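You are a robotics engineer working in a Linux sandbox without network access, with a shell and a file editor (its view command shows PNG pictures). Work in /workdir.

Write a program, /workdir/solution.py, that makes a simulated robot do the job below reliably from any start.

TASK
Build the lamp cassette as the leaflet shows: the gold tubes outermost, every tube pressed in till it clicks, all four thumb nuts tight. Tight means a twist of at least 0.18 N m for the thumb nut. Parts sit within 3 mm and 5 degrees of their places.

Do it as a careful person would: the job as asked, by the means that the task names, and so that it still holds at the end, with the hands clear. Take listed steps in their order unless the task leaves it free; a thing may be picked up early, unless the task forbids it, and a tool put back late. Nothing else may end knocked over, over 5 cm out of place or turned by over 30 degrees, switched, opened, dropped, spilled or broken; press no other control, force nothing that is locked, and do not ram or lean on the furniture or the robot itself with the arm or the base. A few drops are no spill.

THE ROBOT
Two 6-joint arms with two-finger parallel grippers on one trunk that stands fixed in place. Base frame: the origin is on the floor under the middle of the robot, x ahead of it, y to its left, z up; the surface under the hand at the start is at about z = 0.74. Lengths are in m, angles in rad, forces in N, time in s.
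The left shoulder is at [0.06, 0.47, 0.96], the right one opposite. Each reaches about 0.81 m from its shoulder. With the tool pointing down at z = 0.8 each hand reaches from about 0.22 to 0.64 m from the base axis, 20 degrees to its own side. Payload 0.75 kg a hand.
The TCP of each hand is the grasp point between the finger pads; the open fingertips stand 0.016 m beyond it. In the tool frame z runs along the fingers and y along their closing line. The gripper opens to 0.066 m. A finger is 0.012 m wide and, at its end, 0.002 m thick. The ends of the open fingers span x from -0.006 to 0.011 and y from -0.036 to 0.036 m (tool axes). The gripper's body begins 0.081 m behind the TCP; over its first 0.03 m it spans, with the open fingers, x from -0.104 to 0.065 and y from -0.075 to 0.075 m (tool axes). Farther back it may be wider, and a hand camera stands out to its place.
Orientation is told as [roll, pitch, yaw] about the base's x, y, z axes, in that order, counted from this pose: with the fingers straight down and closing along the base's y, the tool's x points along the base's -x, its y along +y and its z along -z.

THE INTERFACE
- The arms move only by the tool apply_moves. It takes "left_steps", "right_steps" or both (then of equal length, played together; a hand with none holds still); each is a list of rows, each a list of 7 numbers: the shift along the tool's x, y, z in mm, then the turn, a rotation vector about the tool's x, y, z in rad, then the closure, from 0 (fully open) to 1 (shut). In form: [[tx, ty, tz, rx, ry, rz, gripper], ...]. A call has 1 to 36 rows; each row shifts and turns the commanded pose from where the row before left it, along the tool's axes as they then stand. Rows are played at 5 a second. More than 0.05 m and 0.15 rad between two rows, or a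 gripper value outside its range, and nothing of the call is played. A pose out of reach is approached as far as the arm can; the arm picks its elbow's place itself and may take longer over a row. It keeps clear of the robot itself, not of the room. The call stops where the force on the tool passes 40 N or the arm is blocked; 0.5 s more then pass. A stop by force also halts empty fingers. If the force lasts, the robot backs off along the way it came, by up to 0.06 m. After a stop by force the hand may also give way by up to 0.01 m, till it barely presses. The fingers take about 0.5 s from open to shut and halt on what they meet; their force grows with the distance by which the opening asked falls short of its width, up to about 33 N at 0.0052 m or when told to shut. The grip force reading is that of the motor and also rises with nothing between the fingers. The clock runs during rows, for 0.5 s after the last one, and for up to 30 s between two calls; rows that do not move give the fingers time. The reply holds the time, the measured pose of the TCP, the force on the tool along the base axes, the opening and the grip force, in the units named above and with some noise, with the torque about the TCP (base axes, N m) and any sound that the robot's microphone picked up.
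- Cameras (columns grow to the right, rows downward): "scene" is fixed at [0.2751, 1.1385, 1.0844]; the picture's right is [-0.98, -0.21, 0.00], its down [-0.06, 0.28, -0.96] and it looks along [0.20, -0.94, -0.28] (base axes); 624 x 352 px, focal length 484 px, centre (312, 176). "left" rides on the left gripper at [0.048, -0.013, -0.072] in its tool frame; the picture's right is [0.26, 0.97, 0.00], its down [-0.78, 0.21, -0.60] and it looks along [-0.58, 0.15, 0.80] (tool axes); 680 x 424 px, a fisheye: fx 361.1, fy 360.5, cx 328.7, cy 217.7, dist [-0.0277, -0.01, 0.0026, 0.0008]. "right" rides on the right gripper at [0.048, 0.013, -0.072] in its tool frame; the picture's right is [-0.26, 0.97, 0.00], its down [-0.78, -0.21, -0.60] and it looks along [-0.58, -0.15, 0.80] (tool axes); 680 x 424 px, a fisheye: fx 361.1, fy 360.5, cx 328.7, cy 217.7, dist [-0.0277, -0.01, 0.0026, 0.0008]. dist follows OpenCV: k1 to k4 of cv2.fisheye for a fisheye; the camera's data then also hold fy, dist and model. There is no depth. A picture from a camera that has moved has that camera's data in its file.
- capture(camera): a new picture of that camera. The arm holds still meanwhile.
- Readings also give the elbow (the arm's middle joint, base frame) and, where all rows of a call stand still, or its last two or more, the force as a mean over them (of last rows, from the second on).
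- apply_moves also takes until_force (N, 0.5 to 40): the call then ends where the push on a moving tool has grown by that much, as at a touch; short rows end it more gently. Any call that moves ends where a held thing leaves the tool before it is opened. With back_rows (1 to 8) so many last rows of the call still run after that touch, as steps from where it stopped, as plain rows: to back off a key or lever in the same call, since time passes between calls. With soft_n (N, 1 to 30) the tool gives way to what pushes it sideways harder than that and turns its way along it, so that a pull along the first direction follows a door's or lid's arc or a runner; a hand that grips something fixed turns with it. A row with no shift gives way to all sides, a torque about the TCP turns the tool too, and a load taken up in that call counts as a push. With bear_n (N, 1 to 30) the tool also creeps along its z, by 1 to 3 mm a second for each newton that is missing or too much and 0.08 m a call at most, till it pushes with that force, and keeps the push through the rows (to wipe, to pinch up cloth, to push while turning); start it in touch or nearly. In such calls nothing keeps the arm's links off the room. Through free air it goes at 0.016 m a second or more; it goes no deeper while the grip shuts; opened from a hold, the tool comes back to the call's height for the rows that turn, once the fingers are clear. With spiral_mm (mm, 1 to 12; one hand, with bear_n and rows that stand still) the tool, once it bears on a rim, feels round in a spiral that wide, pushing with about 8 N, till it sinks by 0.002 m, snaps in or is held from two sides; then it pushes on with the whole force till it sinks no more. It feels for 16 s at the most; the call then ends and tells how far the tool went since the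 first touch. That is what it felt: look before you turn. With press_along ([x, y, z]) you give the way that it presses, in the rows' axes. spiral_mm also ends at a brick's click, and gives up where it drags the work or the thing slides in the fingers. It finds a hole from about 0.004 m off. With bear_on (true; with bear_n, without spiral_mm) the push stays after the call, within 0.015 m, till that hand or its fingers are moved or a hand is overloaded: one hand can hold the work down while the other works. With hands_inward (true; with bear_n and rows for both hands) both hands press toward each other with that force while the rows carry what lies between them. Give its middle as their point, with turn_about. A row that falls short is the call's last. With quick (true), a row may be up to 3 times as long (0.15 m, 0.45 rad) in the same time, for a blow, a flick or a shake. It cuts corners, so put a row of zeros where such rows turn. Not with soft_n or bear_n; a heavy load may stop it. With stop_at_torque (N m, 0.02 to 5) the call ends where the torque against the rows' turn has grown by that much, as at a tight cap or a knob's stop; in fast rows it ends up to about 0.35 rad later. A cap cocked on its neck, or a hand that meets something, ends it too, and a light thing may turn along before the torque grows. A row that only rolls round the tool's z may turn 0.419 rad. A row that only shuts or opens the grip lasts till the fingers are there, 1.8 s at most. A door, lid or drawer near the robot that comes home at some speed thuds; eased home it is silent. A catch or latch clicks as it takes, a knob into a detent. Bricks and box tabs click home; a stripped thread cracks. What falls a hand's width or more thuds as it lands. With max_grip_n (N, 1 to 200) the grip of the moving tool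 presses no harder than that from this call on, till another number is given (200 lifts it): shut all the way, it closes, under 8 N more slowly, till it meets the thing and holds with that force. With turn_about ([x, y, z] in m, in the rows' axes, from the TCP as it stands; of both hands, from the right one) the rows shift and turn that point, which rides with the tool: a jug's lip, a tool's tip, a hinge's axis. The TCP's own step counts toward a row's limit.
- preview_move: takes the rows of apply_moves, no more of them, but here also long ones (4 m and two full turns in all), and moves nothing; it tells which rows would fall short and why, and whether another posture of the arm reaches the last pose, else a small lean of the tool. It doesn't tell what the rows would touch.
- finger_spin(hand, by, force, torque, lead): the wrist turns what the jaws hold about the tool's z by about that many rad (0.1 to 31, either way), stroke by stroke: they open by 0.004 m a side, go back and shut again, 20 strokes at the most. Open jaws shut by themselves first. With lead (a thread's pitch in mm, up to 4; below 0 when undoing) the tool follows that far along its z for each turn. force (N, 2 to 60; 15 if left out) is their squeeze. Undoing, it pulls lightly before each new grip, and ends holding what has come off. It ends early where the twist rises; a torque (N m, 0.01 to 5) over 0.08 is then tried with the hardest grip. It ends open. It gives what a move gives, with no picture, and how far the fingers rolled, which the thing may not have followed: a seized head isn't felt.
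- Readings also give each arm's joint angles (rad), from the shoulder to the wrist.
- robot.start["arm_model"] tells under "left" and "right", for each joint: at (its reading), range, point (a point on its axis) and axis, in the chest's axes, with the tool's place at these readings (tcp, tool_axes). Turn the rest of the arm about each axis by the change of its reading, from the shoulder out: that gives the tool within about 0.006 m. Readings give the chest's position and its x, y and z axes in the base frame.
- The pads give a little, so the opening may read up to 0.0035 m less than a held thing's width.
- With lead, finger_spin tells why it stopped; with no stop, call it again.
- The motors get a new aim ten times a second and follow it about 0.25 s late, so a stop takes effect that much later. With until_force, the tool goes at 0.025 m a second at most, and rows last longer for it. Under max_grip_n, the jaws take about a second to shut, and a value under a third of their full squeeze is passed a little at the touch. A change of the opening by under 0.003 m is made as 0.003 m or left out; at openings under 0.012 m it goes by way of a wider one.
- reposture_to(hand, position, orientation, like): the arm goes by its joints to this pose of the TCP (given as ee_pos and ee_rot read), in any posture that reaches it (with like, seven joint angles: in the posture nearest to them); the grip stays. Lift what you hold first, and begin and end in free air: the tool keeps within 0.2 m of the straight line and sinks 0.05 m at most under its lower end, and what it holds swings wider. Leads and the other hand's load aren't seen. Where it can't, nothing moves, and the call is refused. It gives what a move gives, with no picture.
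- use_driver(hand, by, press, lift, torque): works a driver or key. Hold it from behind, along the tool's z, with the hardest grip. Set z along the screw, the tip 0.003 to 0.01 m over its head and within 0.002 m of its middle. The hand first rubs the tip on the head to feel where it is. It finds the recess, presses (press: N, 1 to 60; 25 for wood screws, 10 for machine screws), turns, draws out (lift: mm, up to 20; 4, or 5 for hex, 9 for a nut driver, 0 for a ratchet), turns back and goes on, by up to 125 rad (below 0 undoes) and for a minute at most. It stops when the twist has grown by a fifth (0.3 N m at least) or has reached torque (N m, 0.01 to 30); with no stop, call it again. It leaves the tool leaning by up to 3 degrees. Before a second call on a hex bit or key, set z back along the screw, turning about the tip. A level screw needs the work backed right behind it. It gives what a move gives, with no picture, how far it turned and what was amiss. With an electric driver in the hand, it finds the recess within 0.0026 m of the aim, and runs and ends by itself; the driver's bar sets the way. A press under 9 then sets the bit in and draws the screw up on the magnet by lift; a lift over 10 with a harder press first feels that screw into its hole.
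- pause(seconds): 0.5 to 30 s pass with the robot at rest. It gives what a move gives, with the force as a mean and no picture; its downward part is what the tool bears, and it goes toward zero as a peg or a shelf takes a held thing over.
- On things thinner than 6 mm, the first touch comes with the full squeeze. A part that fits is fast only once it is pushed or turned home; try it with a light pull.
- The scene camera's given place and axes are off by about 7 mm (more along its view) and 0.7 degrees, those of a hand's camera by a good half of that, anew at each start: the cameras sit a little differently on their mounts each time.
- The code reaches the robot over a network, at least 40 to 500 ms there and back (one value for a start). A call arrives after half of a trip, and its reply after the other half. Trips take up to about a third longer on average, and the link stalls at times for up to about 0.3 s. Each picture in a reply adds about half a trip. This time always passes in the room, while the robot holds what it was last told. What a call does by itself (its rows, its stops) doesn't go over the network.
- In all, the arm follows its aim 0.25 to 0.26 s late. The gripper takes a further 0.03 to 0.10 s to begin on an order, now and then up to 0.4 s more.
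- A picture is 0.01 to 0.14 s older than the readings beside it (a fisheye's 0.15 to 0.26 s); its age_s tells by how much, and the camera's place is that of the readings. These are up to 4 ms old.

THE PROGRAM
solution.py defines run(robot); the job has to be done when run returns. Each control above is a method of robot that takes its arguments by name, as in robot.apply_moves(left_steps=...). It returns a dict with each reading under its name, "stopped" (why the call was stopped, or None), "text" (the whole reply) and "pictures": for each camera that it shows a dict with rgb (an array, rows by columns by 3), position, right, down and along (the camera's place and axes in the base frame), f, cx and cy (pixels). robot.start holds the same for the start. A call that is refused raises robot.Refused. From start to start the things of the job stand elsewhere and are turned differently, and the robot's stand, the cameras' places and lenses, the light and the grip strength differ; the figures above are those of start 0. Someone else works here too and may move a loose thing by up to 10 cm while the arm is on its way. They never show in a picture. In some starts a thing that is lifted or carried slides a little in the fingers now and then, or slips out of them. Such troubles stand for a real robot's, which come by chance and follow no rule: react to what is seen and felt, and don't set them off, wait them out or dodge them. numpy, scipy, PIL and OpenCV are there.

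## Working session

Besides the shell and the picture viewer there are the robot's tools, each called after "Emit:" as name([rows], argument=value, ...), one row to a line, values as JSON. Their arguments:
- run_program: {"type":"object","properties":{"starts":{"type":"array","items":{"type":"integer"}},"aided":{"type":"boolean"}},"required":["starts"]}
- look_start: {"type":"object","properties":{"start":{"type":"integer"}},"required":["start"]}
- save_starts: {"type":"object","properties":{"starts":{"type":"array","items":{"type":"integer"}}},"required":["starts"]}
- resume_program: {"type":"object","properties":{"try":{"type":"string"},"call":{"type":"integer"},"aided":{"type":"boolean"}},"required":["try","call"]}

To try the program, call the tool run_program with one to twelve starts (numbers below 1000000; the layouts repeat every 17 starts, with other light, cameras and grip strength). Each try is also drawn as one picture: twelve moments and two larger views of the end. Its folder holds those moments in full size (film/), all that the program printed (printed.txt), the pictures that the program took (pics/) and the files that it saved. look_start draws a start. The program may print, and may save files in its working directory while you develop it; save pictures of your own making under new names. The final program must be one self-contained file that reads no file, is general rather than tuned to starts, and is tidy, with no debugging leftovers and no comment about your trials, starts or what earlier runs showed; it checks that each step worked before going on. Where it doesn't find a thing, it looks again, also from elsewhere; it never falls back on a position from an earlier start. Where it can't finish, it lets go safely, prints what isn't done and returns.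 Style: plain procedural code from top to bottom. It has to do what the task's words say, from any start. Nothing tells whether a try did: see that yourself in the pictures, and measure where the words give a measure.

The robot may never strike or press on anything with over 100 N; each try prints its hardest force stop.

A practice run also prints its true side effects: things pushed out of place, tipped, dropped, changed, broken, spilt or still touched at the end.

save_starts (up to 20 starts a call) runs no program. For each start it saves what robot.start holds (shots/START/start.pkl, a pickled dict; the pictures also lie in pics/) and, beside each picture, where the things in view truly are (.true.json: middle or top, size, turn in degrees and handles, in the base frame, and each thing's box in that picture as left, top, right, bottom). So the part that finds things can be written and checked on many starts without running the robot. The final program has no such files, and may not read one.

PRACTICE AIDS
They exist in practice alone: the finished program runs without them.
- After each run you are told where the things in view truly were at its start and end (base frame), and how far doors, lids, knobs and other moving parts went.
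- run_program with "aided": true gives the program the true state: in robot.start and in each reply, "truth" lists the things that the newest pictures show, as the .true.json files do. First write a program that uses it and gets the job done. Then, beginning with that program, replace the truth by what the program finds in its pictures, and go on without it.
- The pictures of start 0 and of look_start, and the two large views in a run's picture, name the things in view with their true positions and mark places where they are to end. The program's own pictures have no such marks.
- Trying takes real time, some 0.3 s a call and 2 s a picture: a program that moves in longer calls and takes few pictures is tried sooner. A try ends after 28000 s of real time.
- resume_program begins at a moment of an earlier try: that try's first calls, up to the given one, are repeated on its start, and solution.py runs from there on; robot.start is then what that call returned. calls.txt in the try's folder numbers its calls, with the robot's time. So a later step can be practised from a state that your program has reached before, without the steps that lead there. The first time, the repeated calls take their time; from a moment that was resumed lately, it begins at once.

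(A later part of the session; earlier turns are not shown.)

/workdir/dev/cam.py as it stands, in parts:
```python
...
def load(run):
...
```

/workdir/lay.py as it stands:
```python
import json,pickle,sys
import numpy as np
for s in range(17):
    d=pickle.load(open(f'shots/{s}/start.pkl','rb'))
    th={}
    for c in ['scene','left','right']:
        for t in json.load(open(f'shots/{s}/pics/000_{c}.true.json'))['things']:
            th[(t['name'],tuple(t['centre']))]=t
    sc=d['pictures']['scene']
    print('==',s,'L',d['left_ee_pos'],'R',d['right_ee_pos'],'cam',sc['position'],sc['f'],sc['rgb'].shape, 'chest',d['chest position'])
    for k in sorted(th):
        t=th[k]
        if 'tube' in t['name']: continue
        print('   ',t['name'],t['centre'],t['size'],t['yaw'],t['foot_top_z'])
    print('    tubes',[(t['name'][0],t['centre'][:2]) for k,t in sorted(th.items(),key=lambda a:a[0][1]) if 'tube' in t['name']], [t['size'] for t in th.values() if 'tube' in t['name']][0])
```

```bash
cd /workdir && python3 lay.py | head -150; cat dev/ex.py dev/sheet.py; ls runs/009_start0 runs/009_start0/pics
```

```text
== 0 L [0.4485, 0.291, 0.9966] R [0.33, -0.1276, 0.9921] cam [0.2751 1.1385 1.0844] 483.6 (352, 624, 3) chest [-0.0002, 0.0002, 0.9601]
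    cassette housing [0.486, 0.05, 0.771] [0.25, 0.234, 0.063] 180.0 [0.74, 0.803]
    cassette leaflet [0.797, 0.073, 0.873] [0.42, 0.193, 0.265] -100.0 [0.74, 1.005]
    end cover [0.589, -0.47, 0.75] [0.054, 0.223, 0.02] 101.0 [0.74, 0.76]
    end cover [0.608, 0.548, 0.75] [0.054, 0.223, 0.02] 36.0 [0.74, 0.76]
    lamp cradle [0.463, 0.289, 0.749] [0.194, 0.212, 0.018] -94.0 [0.74, 0.758]
    thumb nut [0.285, 0.055, 0.749] [0.026, 0.025, 0.018] -25.0 [0.74, 0.758]
    thumb nut [0.302, 0.272, 0.749] [0.026, 0.025, 0.018] 18.0 [0.74, 0.758]
    thumb nut [0.308, 0.189, 0.749] [0.026, 0.025, 0.018] 96.0 [0.74, 0.758]
    thumb nut [0.324, 0.428, 0.749] [0.026, 0.025, 0.018] -132.0 [0.74, 0.758]
    wire guard [0.435, -0.199, 0.753] [0.156, 0.224, 0.026] -107.0 [0.74, 0.766]
    tubes [('r', [0.377, 0.295]), ('g', [0.411, 0.293]), ('r', [0.445, 0.29]), ('r', [0.478, 0.288]), ('g', [0.512, 0.286]), ('r', [0.546, 0.283])] [0.19, 0.016, 0.016]
== 1 L [0.3815, 0.3537, 1.0224] R [0.3517, -0.0361, 0.9607] cam [ 0.4292 -0.8416  1.2376] 405.4 (352, 624, 3) chest [-0.0, 0.0001, 0.9601]
    cassette housing [0.536, 0.099, 0.771] [0.25, 0.234, 0.063] -94.0 [0.74, 0.803]
    end cover [0.483, 0.607, 0.75] [0.054, 0.223, 0.02] -144.0 [0.74, 0.76]
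    end cover [0.53, -0.351, 0.75] [0.054, 0.223, 0.02] 91.0 [0.74, 0.76]
    lamp cradle [0.545, 0.355, 0.749] [0.194, 0.212, 0.018] -90.0 [0.74, 0.758]
    thumb nut [0.343, 0.35, 0.749] [0.026, 0.025, 0.018] 100.0 [0.74, 0.758]
    thumb nut [0.362, 0.188, 0.749] [0.026, 0.025, 0.018] 47.0 [0.74, 0.758]
    thumb nut [0.398, 0.298, 0.749] [0.026, 0.025, 0.018] 5.0 [0.74, 0.758]
    thumb nut [0.404, 0.406, 0.749] [0.026, 0.025, 0.018] -73.0 [0.74, 0.758]
    wire guard [0.512, -0.146, 0.753] [0.156, 0.224, 0.026] -91.0 [0.74, 0.766]
    tubes [('r', [0.458, 0.355]), ('g', [0.492, 0.355]), ('r', [0.526, 0.355]), ('r', [0.56, 0.355]), ('g', [0.594, 0.355]), ('r', [0.628, 0.355])] [0.19, 0.016, 0.016]
== 2 L [0.3219, 0.3145, 1.0083] R [0.3529, -0.0126, 0.9611] cam [ 0.1651 -0.8717  1.1214] 431.3 (352, 624, 3) chest [-0.0001, 0.0001, 0.96]
    cassette housing [0.433, 0.06, 0.771] [0.25, 0.234, 0.063] -92.0 [0.74, 0.803]
    cassette leaflet [0.74, 0.038, 0.873] [0.42, 0.193, 0.265] -85.0 [0.74, 1.005]
    end cover [0.364, -0.375, 0.75] [0.054, 0.223, 0.02] -83.0 [0.74, 0.76]
    end cover [0.497, 0.533, 0.75] [0.054, 0.223, 0.02] 87.0 [0.74, 0.76]
    lamp cradle [0.449, 0.311, 0.749] [0.194, 0.212, 0.018] -89.0 [0.74, 0.758]
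    thumb nut [0.246, 0.365, 0.749] [0.026, 0.025, 0.018] 153.0 [0.74, 0.758]
    thumb nut [0.248, 0.17, 0.749] [0.026, 0.025, 0.018] -133.0 [0.74, 0.758]
    thumb nut [0.265, 0.254, 0.749] [0.026, 0.025, 0.018] 79.0 [0.74, 0.758]
    thumb nut [0.404, 0.446, 0.749] [0.026, 0.025, 0.018] 170.0 [0.74, 0.758]
    wire guard [0.491, -0.219, 0.753] [0.156, 0.224, 0.026] -90.0 [0.74, 0.766]
    tubes [('r', [0.362, 0.31]), ('g', [0.396, 0.311]), ('r', [0.43, 0.311]), ('r', [0.464, 0.312]), ('g', [0.498, 0.312]), ('r', [0.532, 0.313])] [0.19, 0.016, 0.016]
== 3 L [0.3327, 0.3703, 1.0344] R [0.3534, 0.0174, 0.9587] cam [-0.1613  1.2107  1.3405] 483.6 (352, 624, 3) chest [0.0, 0.0001, 0.9601]
    cassette housing [0.46, 0.1, 0.771] [0.25, 0.234, 0.063] -90.0 [0.74, 0.803]
    end cover [0.387, -0.359, 0.75] [0.054, 0.223, 0.02] 87.0 [0.74, 0.76]
    end cover [0.529, 0.506, 0.75] [0.054, 0.223, 0.02] -93.0 [0.74, 0.76]
    lamp cradle [0.465, 0.354, 0.749] [0.194, 0.212, 0.018] -90.0 [0.74, 0.758]
    thumb nut [0.309, 0.302, 0.749] [0.026, 0.025, 0.018] -147.0 [0.74, 0.758]
    thumb nut [0.366, 0.493, 0.749] [0.026, 0.025, 0.018] 148.0 [0.74, 0.758]
    thumb nut [0.366, 0.566, 0.749] [0.026, 0.025, 0.018] -167.0 [0.74, 0.758]
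    thumb nut [0.637, 0.094, 0.749] [0.026, 0.025, 0.018] -39.0 [0.74, 0.758]
    wire guard [0.534, -0.183, 0.753] [0.156, 0.224, 0.026] 8.0 [0.74, 0.766]
    tubes [('r', [0.379, 0.354]), ('g', [0.413, 0.354]), ('r', [0.447, 0.354]), ('r', [0.481, 0.354]), ('g', [0.515, 0.353]), ('r', [0.549, 0.353])] [0.19, 0.016, 0.016]
== 4 L [0.3903, 0.4496, 1.0398] R [0.353, -0.0217, 0.9616] cam [0.033  1.0097 1.1336] 471.3 (352, 624, 3) chest [0.0002, 0.0002, 0.96]
    cassette housing [0.503, 0.149, 0.771] [0.25, 0.234, 0.063] 80.0 [0.74, 0.803]
    end cover [0.497, -0.248, 0.75] [0.054, 0.223, 0.02] -3.0 [0.74, 0.76]
    end cover [0.504, 0.552, 0.75] [0.054, 0.223, 0.02] -92.0 [0.74, 0.76]
    lamp cradle [0.545, 0.405, 0.749] [0.194, 0.212, 0.018] -90.0 [0.74, 0.758]
    thumb nut [0.344, 0.512, 0.749] [0.026, 0.025, 0.018] -133.0 [0.74, 0.758]
    thumb nut [0.378, 0.363, 0.749] [0.026, 0.025, 0.018] 151.0 [0.74, 0.758]
    thumb nut [0.476, 0.633, 0.749] [0.026, 0.025, 0.018] -112.0 [0.74, 0.758]
    thumb nut [0.566, 0.669, 0.749] [0.026, 0.025, 0.018] -100.0 [0.74, 0.758]
    wire guard [0.635, -0.137, 0.753] [0.156, 0.224, 0.026] -178.0 [0.74, 0.766]
    tubes [('r', [0.459, 0.405]), ('g', [0.493, 0.405]), ('r', [0.527, 0.405]), ('r', [0.561, 0.405]), ('g', [0.595, 0.405]), ('r', [0.629, 0.405])] [0.19, 0.016, 0.016]
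== 5 L [0.4208, 0.3615, 1.0132] R [0.3496, -0.051, 0.9614] cam [-0.0033  0.9631  1.2247] 381.0 (352, 624, 3) chest [-0.0002, 0.0, 0.96]
    cassette housing [0.443, 0.047, 0.771] [0.25, 0.234, 0.063] -85.0 [0.74, 0.803]
    cassette leaflet [0.742, 0.038, 0.873] [0.42, 0.193, 0.265] -100.0 [0.74, 1.005]
    end cover [0.346, 0.548, 0.75] [0.054, 0.223, 0.02] 77.0 [0.74, 0.76]
    end cover [0.382, -0.434, 0.75] [0.054, 0.223, 0.02] -60.0 [0.74, 0.76]
    lamp cradle [0.44, 0.327, 0.749] [0.194, 0.212, 0.018] -85.0 [0.74, 0.758]
    thumb nut [0.245, 0.406, 0.749] [0.026, 0.025, 0.018] -158.0 [0.74, 0.758]
    thumb nut [0.259, 0.202, 0.749] [0.026, 0.025, 0.018] 56.0 [0.74, 0.758]
    thumb nut [0.265, 0.043, 0.749] [0.026, 0.025, 0.018] -96.0 [0.74, 0.758]
    thumb nut [0.597, 0.343, 0.749] [0.026, 0.025, 0.018] 3.0 [0.74, 0.758]
    wire guard [0.437, -0.186, 0.753] [0.156, 0.224, 0.026] -90.0 [0.74, 0.766]
    tubes [('r', [0.354, 0.32]), ('g', [0.387, 0.323]), ('r', [0.421, 0.325]), ('r', [0.455, 0.328]), ('g', [0.489, 0.331]), ('r', [0.523, 0.334])] [0.19, 0.016, 0.016]
== 6 L [0.3939, 0.2394, 1.0041] R [0.3519, -0.0399, 0.9926] cam [0.2846 0.9543 1.1246] 425.2 (352, 624, 3) chest [-0.0002, 0.0, 0.9601]
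    cassette housing [0.485, 0.032, 0.771] [0.25, 0.234, 0.063] -97.0 [0.74, 0.803]
    end cover [0.47, 0.455, 0.75] [0.054, 0.223, 0.02] -90.0 [0.74, 0.76]
    end cover [0.578, -0.425, 0.75] [0.054, 0.223, 0.02] 102.0 [0.74, 0.76]
    lamp cradle [0.509, 0.301, 0.749] [0.194, 0.212, 0.018] -85.0 [0.74, 0.758]
    thumb nut [0.312, 0.127, 0.749] [0.026, 0.025, 0.018] -133.0 [0.74, 0.758]
    thumb nut [0.317, 0.348, 0.749] [0.026, 0.025, 0.018] -23.0 [0.74, 0.758]
    thumb nut [0.32, 0.436, 0.749] [0.026, 0.025, 0.018] 122.0 [0.74, 0.758]
    thumb nut [0.351, 0.262, 0.749] [0.026, 0.025, 0.018] -92.0 [0.74, 0.758]
    wire guard [0.426, -0.242, 0.753] [0.156, 0.224, 0.026] -90.0 [0.74, 0.766]
    tubes [('r', [0.423, 0.293]), ('g', [0.457, 0.296]), ('r', [0.491, 0.299]), ('r', [0.524, 0.302]), ('g', [0.558, 0.305]), ('r', [0.592, 0.308])] [0.19, 0.016, 0.016]
== 7 L [0.3666, 0.4612, 1.0396] R [0.3537, 0.0143, 0.9613] cam [ 0.2704 -0.8819  1.1682] 421.5 (352, 624, 3) chest [-0.0001, -0.0003, 0.9601]
    cassette housing [0.443, 0.106, 0.771] [0.25, 0.234, 0.063] -88.0 [0.74, 0.803]
    cassette leaflet [0.739, 0.101, 0.873] [0.42, 0.193, 0.265] -83.0 [0.74, 1.005]
    end cover [0.363, -0.366, 0.75] [0.054, 0.223, 0.02] -74.0 [0.74, 0.76]
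    end cover [0.488, 0.612, 0.75] [0.054, 0.223, 0.02] 83.0 [0.74, 0.76]
    lamp cradle [0.431, 0.394, 0.749] [0.194, 0.212, 0.018] -95.0 [0.74, 0.758]
    thumb nut [0.247, 0.489, 0.749] [0.026, 0.025, 0.018] 69.0 [0.74, 0.758]
    thumb nut [0.259, 0.123, 0.749] [0.026, 0.025, 0.018] 16.0 [0.74, 0.758]
    thumb nut [0.26, 0.246, 0.749] [0.026, 0.025, 0.018] 142.0 [0.74, 0.758]
    thumb nut [0.667, 0.391, 0.749] [0.026, 0.025, 0.018] -84.0 [0.74, 0.758]
    wire guard [0.433, -0.142, 0.753] [0.156, 0.224, 0.026] -95.0 [0.74, 0.766]
    tubes [('r', [0.345, 0.401]), ('g', [0.378, 0.398]), ('r', [0.412, 0.395]), ('r', [0.446, 0.393]), ('g', [0.48, 0.39]), ('r', [0.514, 0.387])] [0.19, 0.016, 0.016]
== 8 L [0.3452, 0.2353, 1.0421] R [0.3508, -0.0414, 0.9608] cam [ 0.1648 -0.9056  1.1188] 464.7 (352, 624, 3) chest [0.0, -0.0, 0.96]
    cassette housing [0.446, 0.093, 0.771] [0.25, 0.234, 0.063] -84.0 [0.74, 0.803]
    cassette leaflet [0.735, 0.064, 0.873] [0.42, 0.193, 0.265] -89.0 [0.74, 1.005]
    end cover [0.42, 0.505, 0.75] [0.054, 0.223, 0.02] -90.0 [0.74, 0.76]
    end cover [0.443, -0.368, 0.75] [0.054, 0.223, 0.02] 29.0 [0.74, 0.76]
    lamp cradle [0.466, 0.363, 0.749] [0.194, 0.212, 0.018] -89.0 [0.74, 0.758]
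    thumb nut [0.251, 0.013, 0.749] [0.026, 0.025, 0.018] -111.0 [0.74, 0.758]
    thumb nut [0.254, 0.24, 0.749] [0.026, 0.025, 0.018] -93.0 [0.74, 0.758]
    thumb nut [0.27, 0.181, 0.749] [0.026, 0.025, 0.018] -16.0 [0.74, 0.758]
    thumb nut [0.406, 0.609, 0.749] [0.026, 0.025, 0.018] 158.0 [0.74, 0.758]
    wire guard [0.458, -0.143, 0.753] [0.156, 0.224, 0.026] -89.0 [0.74, 0.766]
    tubes [('r', [0.379, 0.361]), ('g', [0.413, 0.362]), ('r', [0.447, 0.363]), ('r', [0.481, 0.363]), ('g', [0.515, 0.364]), ('r', [0.549, 0.364])] [0.19, 0.016, 0.016]
== 9 L [0.3727, 0.307, 1.0497] R [0.2862, -0.049, 1.0546] cam [0.2137 1.0593 1.2089] 421.9 (352, 624, 3) chest [-0.0, 0.0002, 0.9601]
    cassette housing [0.512, 0.107, 0.771] [0.25, 0.234, 0.063] 1.0 [0.74, 0.803]
    end cover [0.539, -0.397, 0.75] [0.054, 0.223, 0.02] -51.0 [0.74, 0.76]
    end cover [0.576, 0.582, 0.75] [0.054, 0.223, 0.02] 105.0 [0.74, 0.76]
    lamp cradle [0.508, 0.355, 0.749] [0.194, 0.212, 0.018] -89.0 [0.74, 0.758]
    thumb nut [0.321, 0.161, 0.749] [0.026, 0.025, 0.018] 135.0 [0.74, 0.758]
    thumb nut [0.326, 0.373, 0.749] [0.026, 0.025, 0.018] -147.0 [0.74, 0.758]
    thumb nut [0.332, 0.28, 0.749] [0.026, 0.025, 0.018] 50.0 [0.74, 0.758]
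    thumb nut [0.379, 0.487, 0.749] [0.026, 0.025, 0.018] 92.0 [0.74, 0.758]
    wire guard [0.465, -0.167, 0.753] [0.156, 0.224, 0.026] -116.0 [0.74, 0.766]
    tubes [('r', [0.421, 0.353]), ('g', [0.455, 0.354]), ('r', [0.489, 0.355]), ('r', [0.523, 0.355]), ('g', [0.557, 0.356]), ('r', [0.591, 0.357])] [0.19, 0.016, 0.016]
== 10 L [0.4247, 0.3445, 1.0469] R [0.3471, -0.0699, 0.9613] cam [-0.3577  1.0707  1.4874] 483.6 (352, 624, 3) chest [0.0, -0.0, 0.96]
    cassette housing [0.481, 0.097, 0.771] [0.25, 0.234, 0.063] -89.0 [0.74, 0.803]
    end cover [0.574, 0.578, 0.75] [0.054, 0.223, 0.02] 78.0 [0.74, 0.76]
    end cover [0.613, -0.375, 0.75] [0.054, 0.223, 0.02] 85.0 [0.74, 0.76]
    lamp cradle [0.555, 0.361, 0.749] [0.194, 0.212, 0.018] -103.0 [0.74, 0.758]
    thumb nut [0.339, 0.318, 0.749] [0.026, 0.025, 0.018] 99.0 [0.74, 0.758]
    thumb nut [0.34, 0.509, 0.749] [0.026, 0.025, 0.018] 138.0 [0.74, 0.758]
    thumb nut [0.379, 0.422, 0.749] [0.026, 0.025, 0.018] 4.0 [0.74, 0.758]
    thumb nut [0.384, 0.307, 0.749] [0.026, 0.025, 0.018] 8.0 [0.74, 0.758]
    wire guard [0.578, -0.185, 0.753] [0.156, 0.224, 0.026] -112.0 [0.74, 0.766]
    tubes [('r', [0.471, 0.38]), ('g', [0.504, 0.372]), ('r', [0.537, 0.365]), ('r', [0.571, 0.358]), ('g', [0.604, 0.35]), ('r', [0.637, 0.343])] [0.19, 0.016, 0.016]
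== 11 L [0.3278, 0.2606, 1.0913] R [0.3524, -0.0343, 0.9976] cam [-0.233   1.5295  1.585 ] 483.6 (352, 624, 3) chest [0.0001, -0.0001, 0.96]
    cassette housing [0.484, 0.038, 0.771] [0.25, 0.234, 0.063] -19.0 [0.74, 0.803]
    cassette leaflet [0.771, -0.057, 0.873] [0.42, 0.193, 0.265] -91.0 [0.74, 1.005]
    end cover [0.469, 0.522, 0.75] [0.054, 0.223, 0.02] 97.0 [0.74, 0.76]
    end cover [0.494, -0.457, 0.75] [0.054, 0.223, 0.02] -72.0 [0.74, 0.76]
    lamp cradle [0.495, 0.305, 0.749] [0.194, 0.212, 0.018] -90.0 [0.74, 0.758]
    thumb nut [0.287, 0.39, 0.749] [0.026, 0.025, 0.018] 95.0 [0.74, 0.758]
    thumb nut [0.289, 0.466, 0.749] [0.026, 0.025, 0.018] -170.0 [0.74, 0.758]
    thumb nut [0.308, 0.261, 0.749] [0.026, 0.025, 0.018] -140.0 [0.74, 0.758]
    thumb nut [0.377, 0.443, 0.749] [0.026, 0.025, 0.018] -43.0 [0.74, 0.758]
    wire guard [0.419, -0.233, 0.753] [0.156, 0.224, 0.026] 90.0 [0.74, 0.766]
    tubes [('r', [0.408, 0.305]), ('g', [0.442, 0.305]), ('r', [0.476, 0.305]), ('r', [0.51, 0.305]), ('g', [0.544, 0.305]), ('r', [0.578, 0.305])] [0.19, 0.016, 0.016]
== 12 L [0.3911, 0.4225, 1.042] R [0.3533, -0.0134, 0.9616] cam [-0.0144  1.0506  1.1381] 483.6 (352, 624, 3) chest [0.0, 0.0001, 0.9599]
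    cassette housing [0.521, 0.173, 0.771] [0.25, 0.234, 0.063] -79.0 [0.74, 0.803]
    end cover [0.509, -0.292, 0.75] [0.054, 0.223, 0.02] -28.0 [0.74, 0.76]
    end cover [0.55, 0.614, 0.75] [0.054, 0.223, 0.02] -93.0 [0.74, 0.76]
    lamp cradle [0.555, 0.455, 0.749] [0.194, 0.212, 0.018] -85.0 [0.74, 0.758]
    thumb nut [0.341, 0.581, 0.749] [0.026, 0.025, 0.018] -75.0 [0.74, 0.758]
    thumb nut [0.348, 0.524, 0.749] [0.026, 0.025, 0.018] -179.0 [0.74, 0.758]
    thumb nut [0.407, 0.507, 0.749] [0.026, 0.025, 0.018] 119.0 [0.74, 0.758]
    thumb nut [0.5, 0.719, 0.749] [0.026, 0.025, 0.018] 145.0 [0.74, 0.758]
    wire guard [0.533, -0.064, 0.753] [0.156, 0.224, 0.026] -90.0 [0.74, 0.766]
    tubes [('r', [0.468, 0.448]), ('g', [0.502, 0.451]), ('r', [0.536, 0.454]), ('r', [0.57, 0.456]), ('g', [0.604, 0.459]), ('r', [0.638, 0.462])] [0.19, 0.016, 0.016]
== 13 L [0.3625, 0.209, 1.0018] R [0.3399, -0.0981, 0.9898] cam [ 0.2242 -1.2644  1.3164] 483.6 (352, 624, 3) chest [0.0001, 0.0, 0.9598]
import sys,pickle,cv2,os
run=sys.argv[1];os.makedirs(f'd/{run}',exist_ok=True)
L=pickle.load(open(f'runs/{run}/log.pkl','rb'));i=0
for e in L[1:]:
    for c,p in e[1].get('pictures',{}).items():
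        cv2.imwrite(f'd/{run}/{i:03d}_{e[0]}.png',p['rgb'][:,:,::-1]);i+=1
print(sorted(os.listdir(f'd/{run}')))
import sys,cv2,numpy as np
# sheet.py out cols scale rot files...
out,cols,sc,rot=sys.argv[1],int(sys.argv[2]),float(sys.argv[3]),int(sys.argv[4])
ims=[]
for f in sys.argv[5:]:
    im=cv2.imread(f)
    if rot: im=im[::-1,::-1].copy()
    im=cv2.resize(im,None,fx=sc,fy=sc,interpolation=cv2.INTER_CUBIC if sc>1 else cv2.INTER_AREA)
    cv2.putText(im,f.split('/')[-1][:-4],(4,14),0,0.45,(0,255,0),1)
    ims.append(im)
H=max(i.shape[0] for i in ims);W=max(i.shape[1] for i in ims)
ims=[cv2.copyMakeBorder(i,0,H-i.shape[0],0,W-i.shape[1],0) for i in ims]
while len(ims)%cols: ims.append(ims[0]*0)
cv2.imwrite(out,np.vstack([np.hstack(ims[i:i+cols]) for i in range(0,len(ims),cols)]))
runs/009_start0:
calls.txt
film
film.png
log.pkl
pics
printed.txt
solution.py

runs/009_start0/pics:
000_left.json
000_left.png
000_right.json
000_right.png
000_scene.json
000_scene.png
003_right.json
003_right.png
007_right.json
007_right.png
010_right.json
010_right.png
014_left.json
014_left.png
017_left.json
017_left.png
021_left.json
021_left.png
024_left.json
024_left.pngException ignored on flushing sys.stdout:
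BrokenPipeError: [Errno 32] Broken pipe
```

View /workdir/start0/pics/000_scene.png

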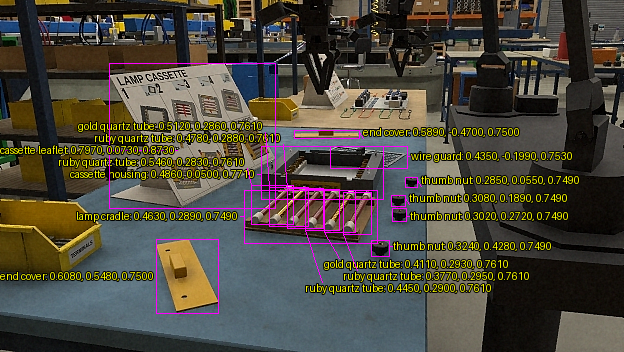

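```bash
cd /workdir && python3 lay.py | tail -48; python3 dev/sheet.py v/s.png 3 0.7 1 runs/009_start0/pics/0[0-2][1-9]_*.png runs/009_start0/pics/010_right.png runs/009_start0/pics/000_left.png runs/009_start0/pics/000_right.png
```

```text
    wire guard [0.533, -0.064, 0.753] [0.156, 0.224, 0.026] -90.0 [0.74, 0.766]
    tubes [('r', [0.468, 0.448]), ('g', [0.502, 0.451]), ('r', [0.536, 0.454]), ('r', [0.57, 0.456]), ('g', [0.604, 0.459]), ('r', [0.638, 0.462])] [0.19, 0.016, 0.016]
== 13 L [0.3625, 0.209, 1.0018] R [0.3399, -0.0981, 0.9898] cam [ 0.2242 -1.2644  1.3164] 483.6 (352, 624, 3) chest [0.0001, 0.0, 0.9598]
    cassette housing [0.482, 0.03, 0.771] [0.25, 0.234, 0.063] -85.0 [0.74, 0.803]
    end cover [0.485, 0.525, 0.75] [0.054, 0.223, 0.02] 91.0 [0.74, 0.76]
    end cover [0.497, -0.45, 0.75] [0.054, 0.223, 0.02] -81.0 [0.74, 0.76]
    lamp cradle [0.463, 0.303, 0.749] [0.194, 0.212, 0.018] -91.0 [0.74, 0.758]
    thumb nut [0.285, 0.311, 0.749] [0.026, 0.025, 0.018] -177.0 [0.74, 0.758]
    thumb nut [0.297, 0.403, 0.749] [0.026, 0.025, 0.018] 164.0 [0.74, 0.758]
    thumb nut [0.306, -0.037, 0.749] [0.026, 0.025, 0.018] -64.0 [0.74, 0.758]
    thumb nut [0.313, 0.223, 0.749] [0.026, 0.025, 0.018] -160.0 [0.74, 0.758]
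    wire guard [0.494, -0.241, 0.753] [0.156, 0.224, 0.026] 108.0 [0.74, 0.766]
    tubes [('r', [0.377, 0.304]), ('g', [0.411, 0.304]), ('r', [0.445, 0.304]), ('r', [0.479, 0.303]), ('g', [0.513, 0.303]), ('r', [0.547, 0.303])] [0.19, 0.016, 0.016]
== 14 L [0.3382, 0.2458, 1.0283] R [0.2827, -0.0657, 1.0717] cam [ 0.1734 -0.8136  1.3282] 472.0 (352, 624, 3) chest [0.0, -0.0001, 0.96]
    cassette housing [0.516, 0.086, 0.771] [0.25, 0.234, 0.063] -1.0 [0.74, 0.803]
    end cover [0.483, 0.612, 0.75] [0.054, 0.223, 0.02] -40.0 [0.74, 0.76]
    end cover [0.63, -0.368, 0.75] [0.054, 0.223, 0.02] -111.0 [0.74, 0.76]
    lamp cradle [0.539, 0.346, 0.749] [0.194, 0.212, 0.018] -90.0 [0.74, 0.758]
    thumb nut [0.35, 0.215, 0.749] [0.026, 0.025, 0.018] 82.0 [0.74, 0.758]
    thumb nut [0.357, 0.142, 0.749] [0.026, 0.025, 0.018] -77.0 [0.74, 0.758]
    thumb nut [0.389, 0.425, 0.749] [0.026, 0.025, 0.018] 4.0 [0.74, 0.758]
    thumb nut [0.391, 0.473, 0.749] [0.026, 0.025, 0.018] -104.0 [0.74, 0.758]
    wire guard [0.483, -0.145, 0.753] [0.156, 0.224, 0.026] -87.0 [0.74, 0.766]
    tubes [('r', [0.453, 0.346]), ('g', [0.487, 0.346]), ('r', [0.521, 0.346]), ('r', [0.555, 0.346]), ('g', [0.589, 0.346]), ('r', [0.623, 0.347])] [0.19, 0.016, 0.016]
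== 15 L [0.3277, 0.3784, 1.0473] R [0.3536, -0.0095, 0.9616] cam [-0.0936  1.0175  1.2879] 419.7 (352, 624, 3) chest [-0.0001, -0.0001, 0.96]
    cassette housing [0.325, 0.153, 0.771] [0.25, 0.234, 0.063] 179.0 [0.74, 0.803]
    cassette leaflet [0.662, 0.065, 0.873] [0.42, 0.193, 0.265] -95.0 [0.74, 1.005]
    end cover [0.363, -0.325, 0.75] [0.054, 0.223, 0.02] -157.0 [0.74, 0.76]
    end cover [0.426, 0.629, 0.75] [0.054, 0.223, 0.02] -66.0 [0.74, 0.76]
    lamp cradle [0.383, 0.408, 0.749] [0.194, 0.212, 0.018] -84.0 [0.74, 0.758]
    thumb nut [0.203, 0.315, 0.749] [0.026, 0.025, 0.018] 39.0 [0.74, 0.758]
    thumb nut [0.21, 0.402, 0.749] [0.026, 0.025, 0.018] -114.0 [0.74, 0.758]
    thumb nut [0.23, 0.479, 0.749] [0.026, 0.025, 0.018] -161.0 [0.74, 0.758]
    thumb nut [0.51, 0.266, 0.749] [0.026, 0.025, 0.018] -135.0 [0.74, 0.758]
    wire guard [0.407, -0.073, 0.753] [0.156, 0.224, 0.026] 84.0 [0.74, 0.766]
    tubes [('r', [0.297, 0.398]), ('g', [0.33, 0.402]), ('r', [0.364, 0.406]), ('r', [0.398, 0.409]), ('g', [0.432, 0.413]), ('r', [0.466, 0.417])] [0.19, 0.016, 0.016]
== 16 L [0.3694, 0.3378, 1.0592] R [0.3528, -0.0163, 0.9609] cam [0.0277 1.0528 1.2881] 403.5 (352, 624, 3) chest [0.0001, -0.0002, 0.96]
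    cassette housing [0.399, 0.074, 0.771] [0.25, 0.234, 0.063] -1.0 [0.74, 0.803]
    cassette leaflet [0.697, 0.222, 0.873] [0.42, 0.193, 0.265] -87.0 [0.74, 1.005]
    end cover [0.43, -0.389, 0.75] [0.054, 0.223, 0.02] -128.0 [0.74, 0.76]
    end cover [0.454, 0.577, 0.75] [0.054, 0.223, 0.02] 7.0 [0.74, 0.76]
    lamp cradle [0.431, 0.319, 0.749] [0.194, 0.212, 0.018] -96.0 [0.74, 0.758]
    thumb nut [0.247, 0.254, 0.749] [0.026, 0.025, 0.018] 47.0 [0.74, 0.758]
    thumb nut [0.266, 0.442, 0.749] [0.026, 0.025, 0.018] -104.0 [0.74, 0.758]
    thumb nut [0.267, 0.494, 0.749] [0.026, 0.025, 0.018] 154.0 [0.74, 0.758]
    thumb nut [0.376, 0.578, 0.749] [0.026, 0.025, 0.018] -103.0 [0.74, 0.758]
    wire guard [0.446, -0.159, 0.753] [0.156, 0.224, 0.026] -83.0 [0.74, 0.766]
    tubes [('r', [0.345, 0.327]), ('g', [0.379, 0.324]), ('r', [0.413, 0.321]), ('r', [0.447, 0.318]), ('g', [0.481, 0.314]), ('r', [0.514, 0.311])] [0.19, 0.016, 0.016]
```

View /workdir/v/s.png

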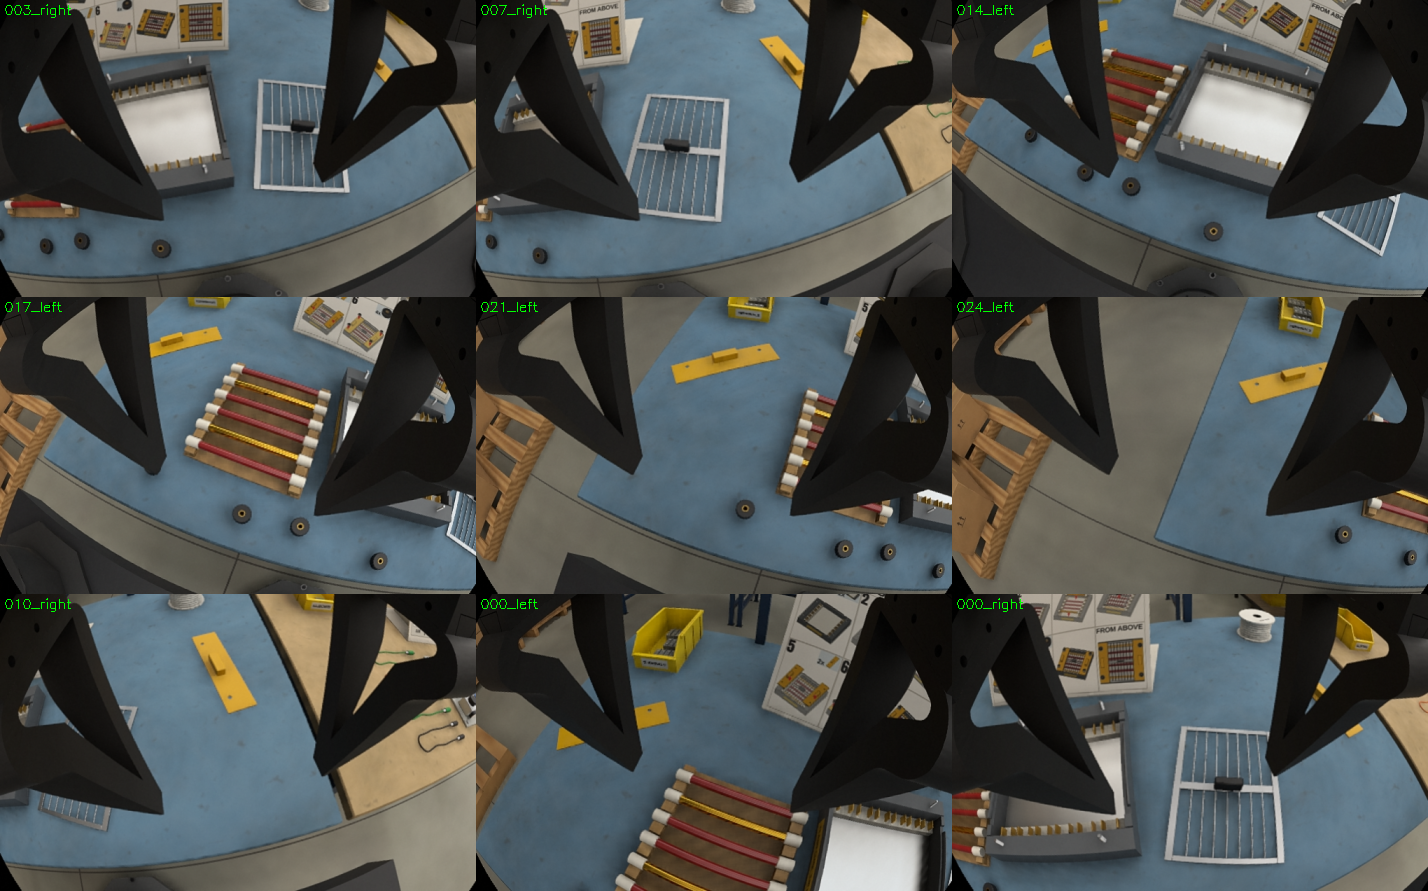

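```bash
cd /workdir && cat runs/009_start0/calls.txt | head -12; python3 - <<'E'
import pickle
L=pickle.load(open('/workdir/runs/009_start0/log.pkl','rb'))
s=L[0][1]
print(s.keys())
print(s.get('truth'))
print(L[1][1].keys()); print(L[1][1]['text']); print(L[3][1].keys())
E
cat shots/15/pics/000_scene.true.json | head -60; cat dev/g5.py | head -40
```

```text
1 1.6 s apply_moves
2 2.7 s apply_moves
3 2.9 s capture
4 4.8 s apply_moves
5 5.9 s apply_moves
6 6.2 s capture
7 8.2 s apply_moves
8 9.3 s apply_moves
9 9.5 s capture
10 11.8 s apply_moves
11 12.9 s apply_moves
12 13.1 s capture
dict_keys(['stopped', 'text', 'time', 'left_ee_pos', 'left_ee_rot', 'left_ft_force', 'left_torque', 'left_grip_width', 'left_finger_force', 'left_joint angles', 'left_elbow', 'right_ee_pos', 'right_ee_rot', 'right_ft_force', 'right_torque', 'right_grip_width', 'right_finger_force', 'right_joint angles', 'right_elbow', 'chest position', 'chest axes', 'truth', 'pictures', 'arm_model'])
[{'name': 'cassette housing', 'centre': [0.486, 0.05, 0.771], 'size': [0.25, 0.234, 0.063], 'yaw': 180.0, 'tilt': 0, 'foot_top_z': [0.74, 0.803]}, {'name': 'wire guard', 'centre': [0.435, -0.199, 0.753], 'size': [0.156, 0.224, 0.026], 'yaw': -107.0, 'tilt': 0, 'foot_top_z': [0.74, 0.766]}, {'name': 'end cover', 'centre': [0.608, 0.548, 0.75], 'size': [0.054, 0.223, 0.02], 'yaw': 36.0, 'tilt': 0, 'foot_top_z': [0.74, 0.76]}, {'name': 'end cover', 'centre': [0.589, -0.47, 0.75], 'size': [0.054, 0.223, 0.02], 'yaw': 101.0, 'tilt': 0, 'foot_top_z': [0.74, 0.76]}, {'name': 'gold quartz tube', 'centre': [0.411, 0.293, 0.761], 'size': [0.19, 0.016, 0.016], 'yaw': -94.0, 'tilt': 11, 'foot_top_z': [0.751, 0.77]}, {'name': 'ruby quartz tube', 'centre': [0.377, 0.295, 0.761], 'size': [0.19, 0.016, 0.016], 'yaw': -94.0, 'tilt':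 11, 'foot_top_z': [0.751, 0.77]}, {'name': 'ruby quartz tube', 'centre': [0.445, 0.29, 0.761], 'size': [0.19, 0.016, 0.016], 'yaw': -94.0, 'tilt': 11, 'foot_top_z': [0.751, 0.77]}, {'name': 'ruby quartz tube', 'centre': [0.546, 0.283, 0.761], 'size': [0.19, 0.016, 0.016], 'yaw': -94.0, 'tilt': 11, 'foot_top_z': [0.751, 0.77]}, {'name': 'ruby quartz tube', 'centre': [0.478, 0.288, 0.761], 'size': [0.19, 0.016, 0.016], 'yaw': -94.0, 'tilt': 11, 'foot_top_z': [0.751, 0.77]}, {'name': 'gold quartz tube', 'centre': [0.512, 0.286, 0.761], 'size': [0.19, 0.016, 0.016], 'yaw': -94.0, 'tilt': 11, 'foot_top_z': [0.751, 0.77]}, {'name': 'thumb nut', 'centre': [0.324, 0.428, 0.749], 'size': [0.026, 0.025, 0.018], 'yaw': -132.0, 'tilt': 0, 'foot_top_z': [0.74, 0.758]}, {'name': 'thumb nut', 'centre': [0.308, 0.189, 0.749], 'size': [0.026, 0.025, 0.018], 'yaw': 96.0, 'tilt': 0, 'foot_top_z': [0.74, 0.758]}, {'name': 'thumb nut', 'centre': [0.285, 0.055, 0.749], 'size': [0.026, 0.025, 0.018], 'yaw': -25.0, 'tilt': 0, 'foot_top_z': [0.74, 0.758]}, {'name': 'thumb nut', 'centre': [0.302, 0.272, 0.749], 'size': [0.026, 0.025, 0.018], 'yaw': 18.0, 'tilt': 0, 'foot_top_z': [0.74, 0.758]}, {'name': 'lamp cradle', 'centre': [0.463, 0.289, 0.749], 'size': [0.194, 0.212, 0.018], 'yaw': -94.0, 'tilt': 0, 'foot_top_z': [0.74, 0.758]}, {'name': 'cassette leaflet', 'centre': [0.797, 0.073, 0.873], 'size': [0.42, 0.193, 0.265], 'yaw': -100.0, 'tilt': 0, 'foot_top_z': [0.74, 1.005]}]
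dict_keys(['stopped', 'text', 'time', 'left_ee_pos', 'left_ee_rot', 'left_ft_force', 'left_torque', 'left_grip_width', 'left_finger_force', 'left_joint angles', 'left_elbow', 'right_ee_pos', 'right_ee_rot', 'right_ft_force', 'right_torque', 'right_grip_width', 'right_finger_force', 'right_joint angles', 'right_elbow', "right joints allow a turn about the tool's z of", 'chest position', 'chest axes', 'truth', 'pictures'])
time: 1.6
left_ee_pos: [0.4486, 0.2911, 0.9967]
left_ee_rot: [0.007, 0.012, -0.002]
left_ft_force: [-3.6, 3.0, -2.1]
left_torque: [-0.15, -0.11, -0.04]
left_grip_width: 0.066
left_finger_force: 0.1
left_joint angles: [0.433, 0.255, 0.0, 1.447, 0.0, 1.454, 0.429]
left_elbow: [0.181, 0.414, 1.2351]
right_ee_pos: [0.2683, -0.0488, 1.0222]
right_ee_rot: [0.002, 0.173, 0.002]
right_ft_force: [-9.3, -17.2, -7.7]
right_torque: [0.28, -0.24, -0.04]
right_grip_width: 0.066
right_finger_force: 0.0
right_joint angles: [1.047, 0.459, 0.0, 1.058, 0.152, 1.71, 1.059]
right_elbow: [0.1531, -0.309, 1.2031]
right joints allow a turn about the tool's z of: [1.92, -4.014]
chest position: [-0.0002, 0.0002, 0.9601]
chest axes: [[1.0, 0.0, 0.0], [0.0, 1.0, 0.0], [0.0, 0.0, 1.0]]
dict_keys(['stopped', 'text', 'taken', 'truth', 'pictures'])
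{"time_s": 0.0, "things": [{"name": "cassette housing", "centre": [0.325, 0.153, 0.771], "size": [0.25, 0.234, 0.063], "yaw": 179.0, "tilt": 0, "foot_top_z": [0.74, 0.803], "box": [299, 143, 423, 217]}, {"name": "wire guard", "centre": [0.407, -0.073, 0.753], "size": [0.156, 0.224, 0.026], "yaw": 84.0, "tilt": 0, "foot_top_z": [0.74, 0.766], "box": [332, 131, 422, 159]}, {"name": "end cover", "centre": [0.426, 0.629, 0.75], "size": [0.054, 0.223, 0.02], "yaw": -66.0, "tilt": 0, "foot_top_z": [0.74, 0.76], "box": [135, 255, 259, 291]}, {"name": "end cover", "centre": [0.363, -0.325, 0.75], "size": [0.054, 0.223, 0.02], "yaw": -157.0, "tilt": 0, "foot_top_z": [0.74, 0.76], "box": [413, 115, 431, 140]}, {"name": "gold quartz tube", "centre": [0.33, 0.402, 0.761], "size": [0.19, 0.016, 0.016], "yaw": -84.0, "tilt": 11, "foot_top_z": [0.751, 0.77], "box": [282, 200, 331, 251]}, {"name": "ruby quartz tube", "centre": [0.297, 0.398, 0.761], "size": [0.19, 0.016, 0.016], "yaw": -84.0, "tilt": 11, "foot_top_z": [0.751, 0.77], "box": [297, 204, 345, 256]}, {"name": "ruby quartz tube", "centre": [0.364, 0.406, 0.761], "size": [0.19, 0.016, 0.016], "yaw": -84.0, "tilt": 11, "foot_top_z": [0.751, 0.77], "box": [268, 196, 318, 246]}, {"name": "ruby quartz tube", "centre": [0.466, 0.417, 0.761], "size": [0.19, 0.016, 0.016], "yaw": -84.0, "tilt": 11, "foot_top_z": [0.751, 0.77], "box": [227, 186, 281, 231]}, {"name": "ruby quartz tube", "centre": [0.398, 0.409, 0.761], "size": [0.19, 0.016, 0.016], "yaw": -84.0, "tilt": 11, "foot_top_z": [0.751, 0.77], "box": [254, 193, 305, 241]}, {"name": "gold quartz tube", "centre": [0.432, 0.413, 0.761], "size": [0.19, 0.016, 0.016], "yaw": -84.0, "tilt": 11, "foot_top_z": [0.751, 0.77], "box": [240, 189, 293, 236]}, {"name": "thumb nut", "centre":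 [0.21, 0.402, 0.749], "size": [0.026, 0.025, 0.018], "yaw": -114.0, "tilt": 0, "foot_top_z": [0.74, 0.758]}, {"name": "thumb nut", "centre": [0.23, 0.479, 0.749], "size": [0.026, 0.025, 0.018], "yaw": -161.0, "tilt": 0, "foot_top_z": [0.74, 0.758], "box": [322, 257, 334, 270]}, {"name": "thumb nut", "centre": [0.51, 0.266, 0.749], "size": [0.026, 0.025, 0.018], "yaw": -135.0, "tilt": 0, "foot_top_z": [0.74, 0.758], "box": [277, 175, 287, 184]}, {"name": "thumb nut", "centre": [0.203, 0.315, 0.749], "size": [0.026, 0.025, 0.018], "yaw": 39.0, "tilt": 0, "foot_top_z": [0.74, 0.758]}, {"name": "lamp cradle", "centre": [0.383, 0.408, 0.749], "size": [0.194, 0.212, 0.018], "yaw": -84.0, "tilt": 0, "foot_top_z": [0.74, 0.758], "box": [222, 188, 349, 265]}, {"name": "cassette leaflet", "centre": [0.662, 0.065, 0.873], "size": [0.42, 0.193, 0.265], "yaw": -95.0, "tilt": 0, "foot_top_z": [0.74, 1.005], "box": [210, 51, 347, 177]}]}exec(open('/workdir/dev/dims.py').read());exec(open('/workdir/dev/mk.py').read())
g=dict(A0=4.6,A1=5.4,AI=0,AO=1.1,FT=16,B0=14.3,B1=12.1,BI=2.8,BO=13.9)
R=[]
for s in range(17):
    st=pickle.load(open(f'shots/{s}/start.pkl','rb'));reset(st)
    for h in HANDS:
        a=ARMS[h]
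        for f in a['fingers']: f['shape']=mk_finger(g,f)
        FILTER['P'][a['seat'][:3],a['seat'][:3]]=0.005**2
        v=make_view(a,st['pictures'][h]);q=fit(v,a['fingers'])
        R.append(np.r_[q,FILTER['x'][a['seat'][:3]]/MM])
R=np.array(R);print(R.T)
for k in (R[::2],R[1::2],R):
    k=k[k[:,0]>0.6];print(len(k),k.mean(0),k.std(0))
```

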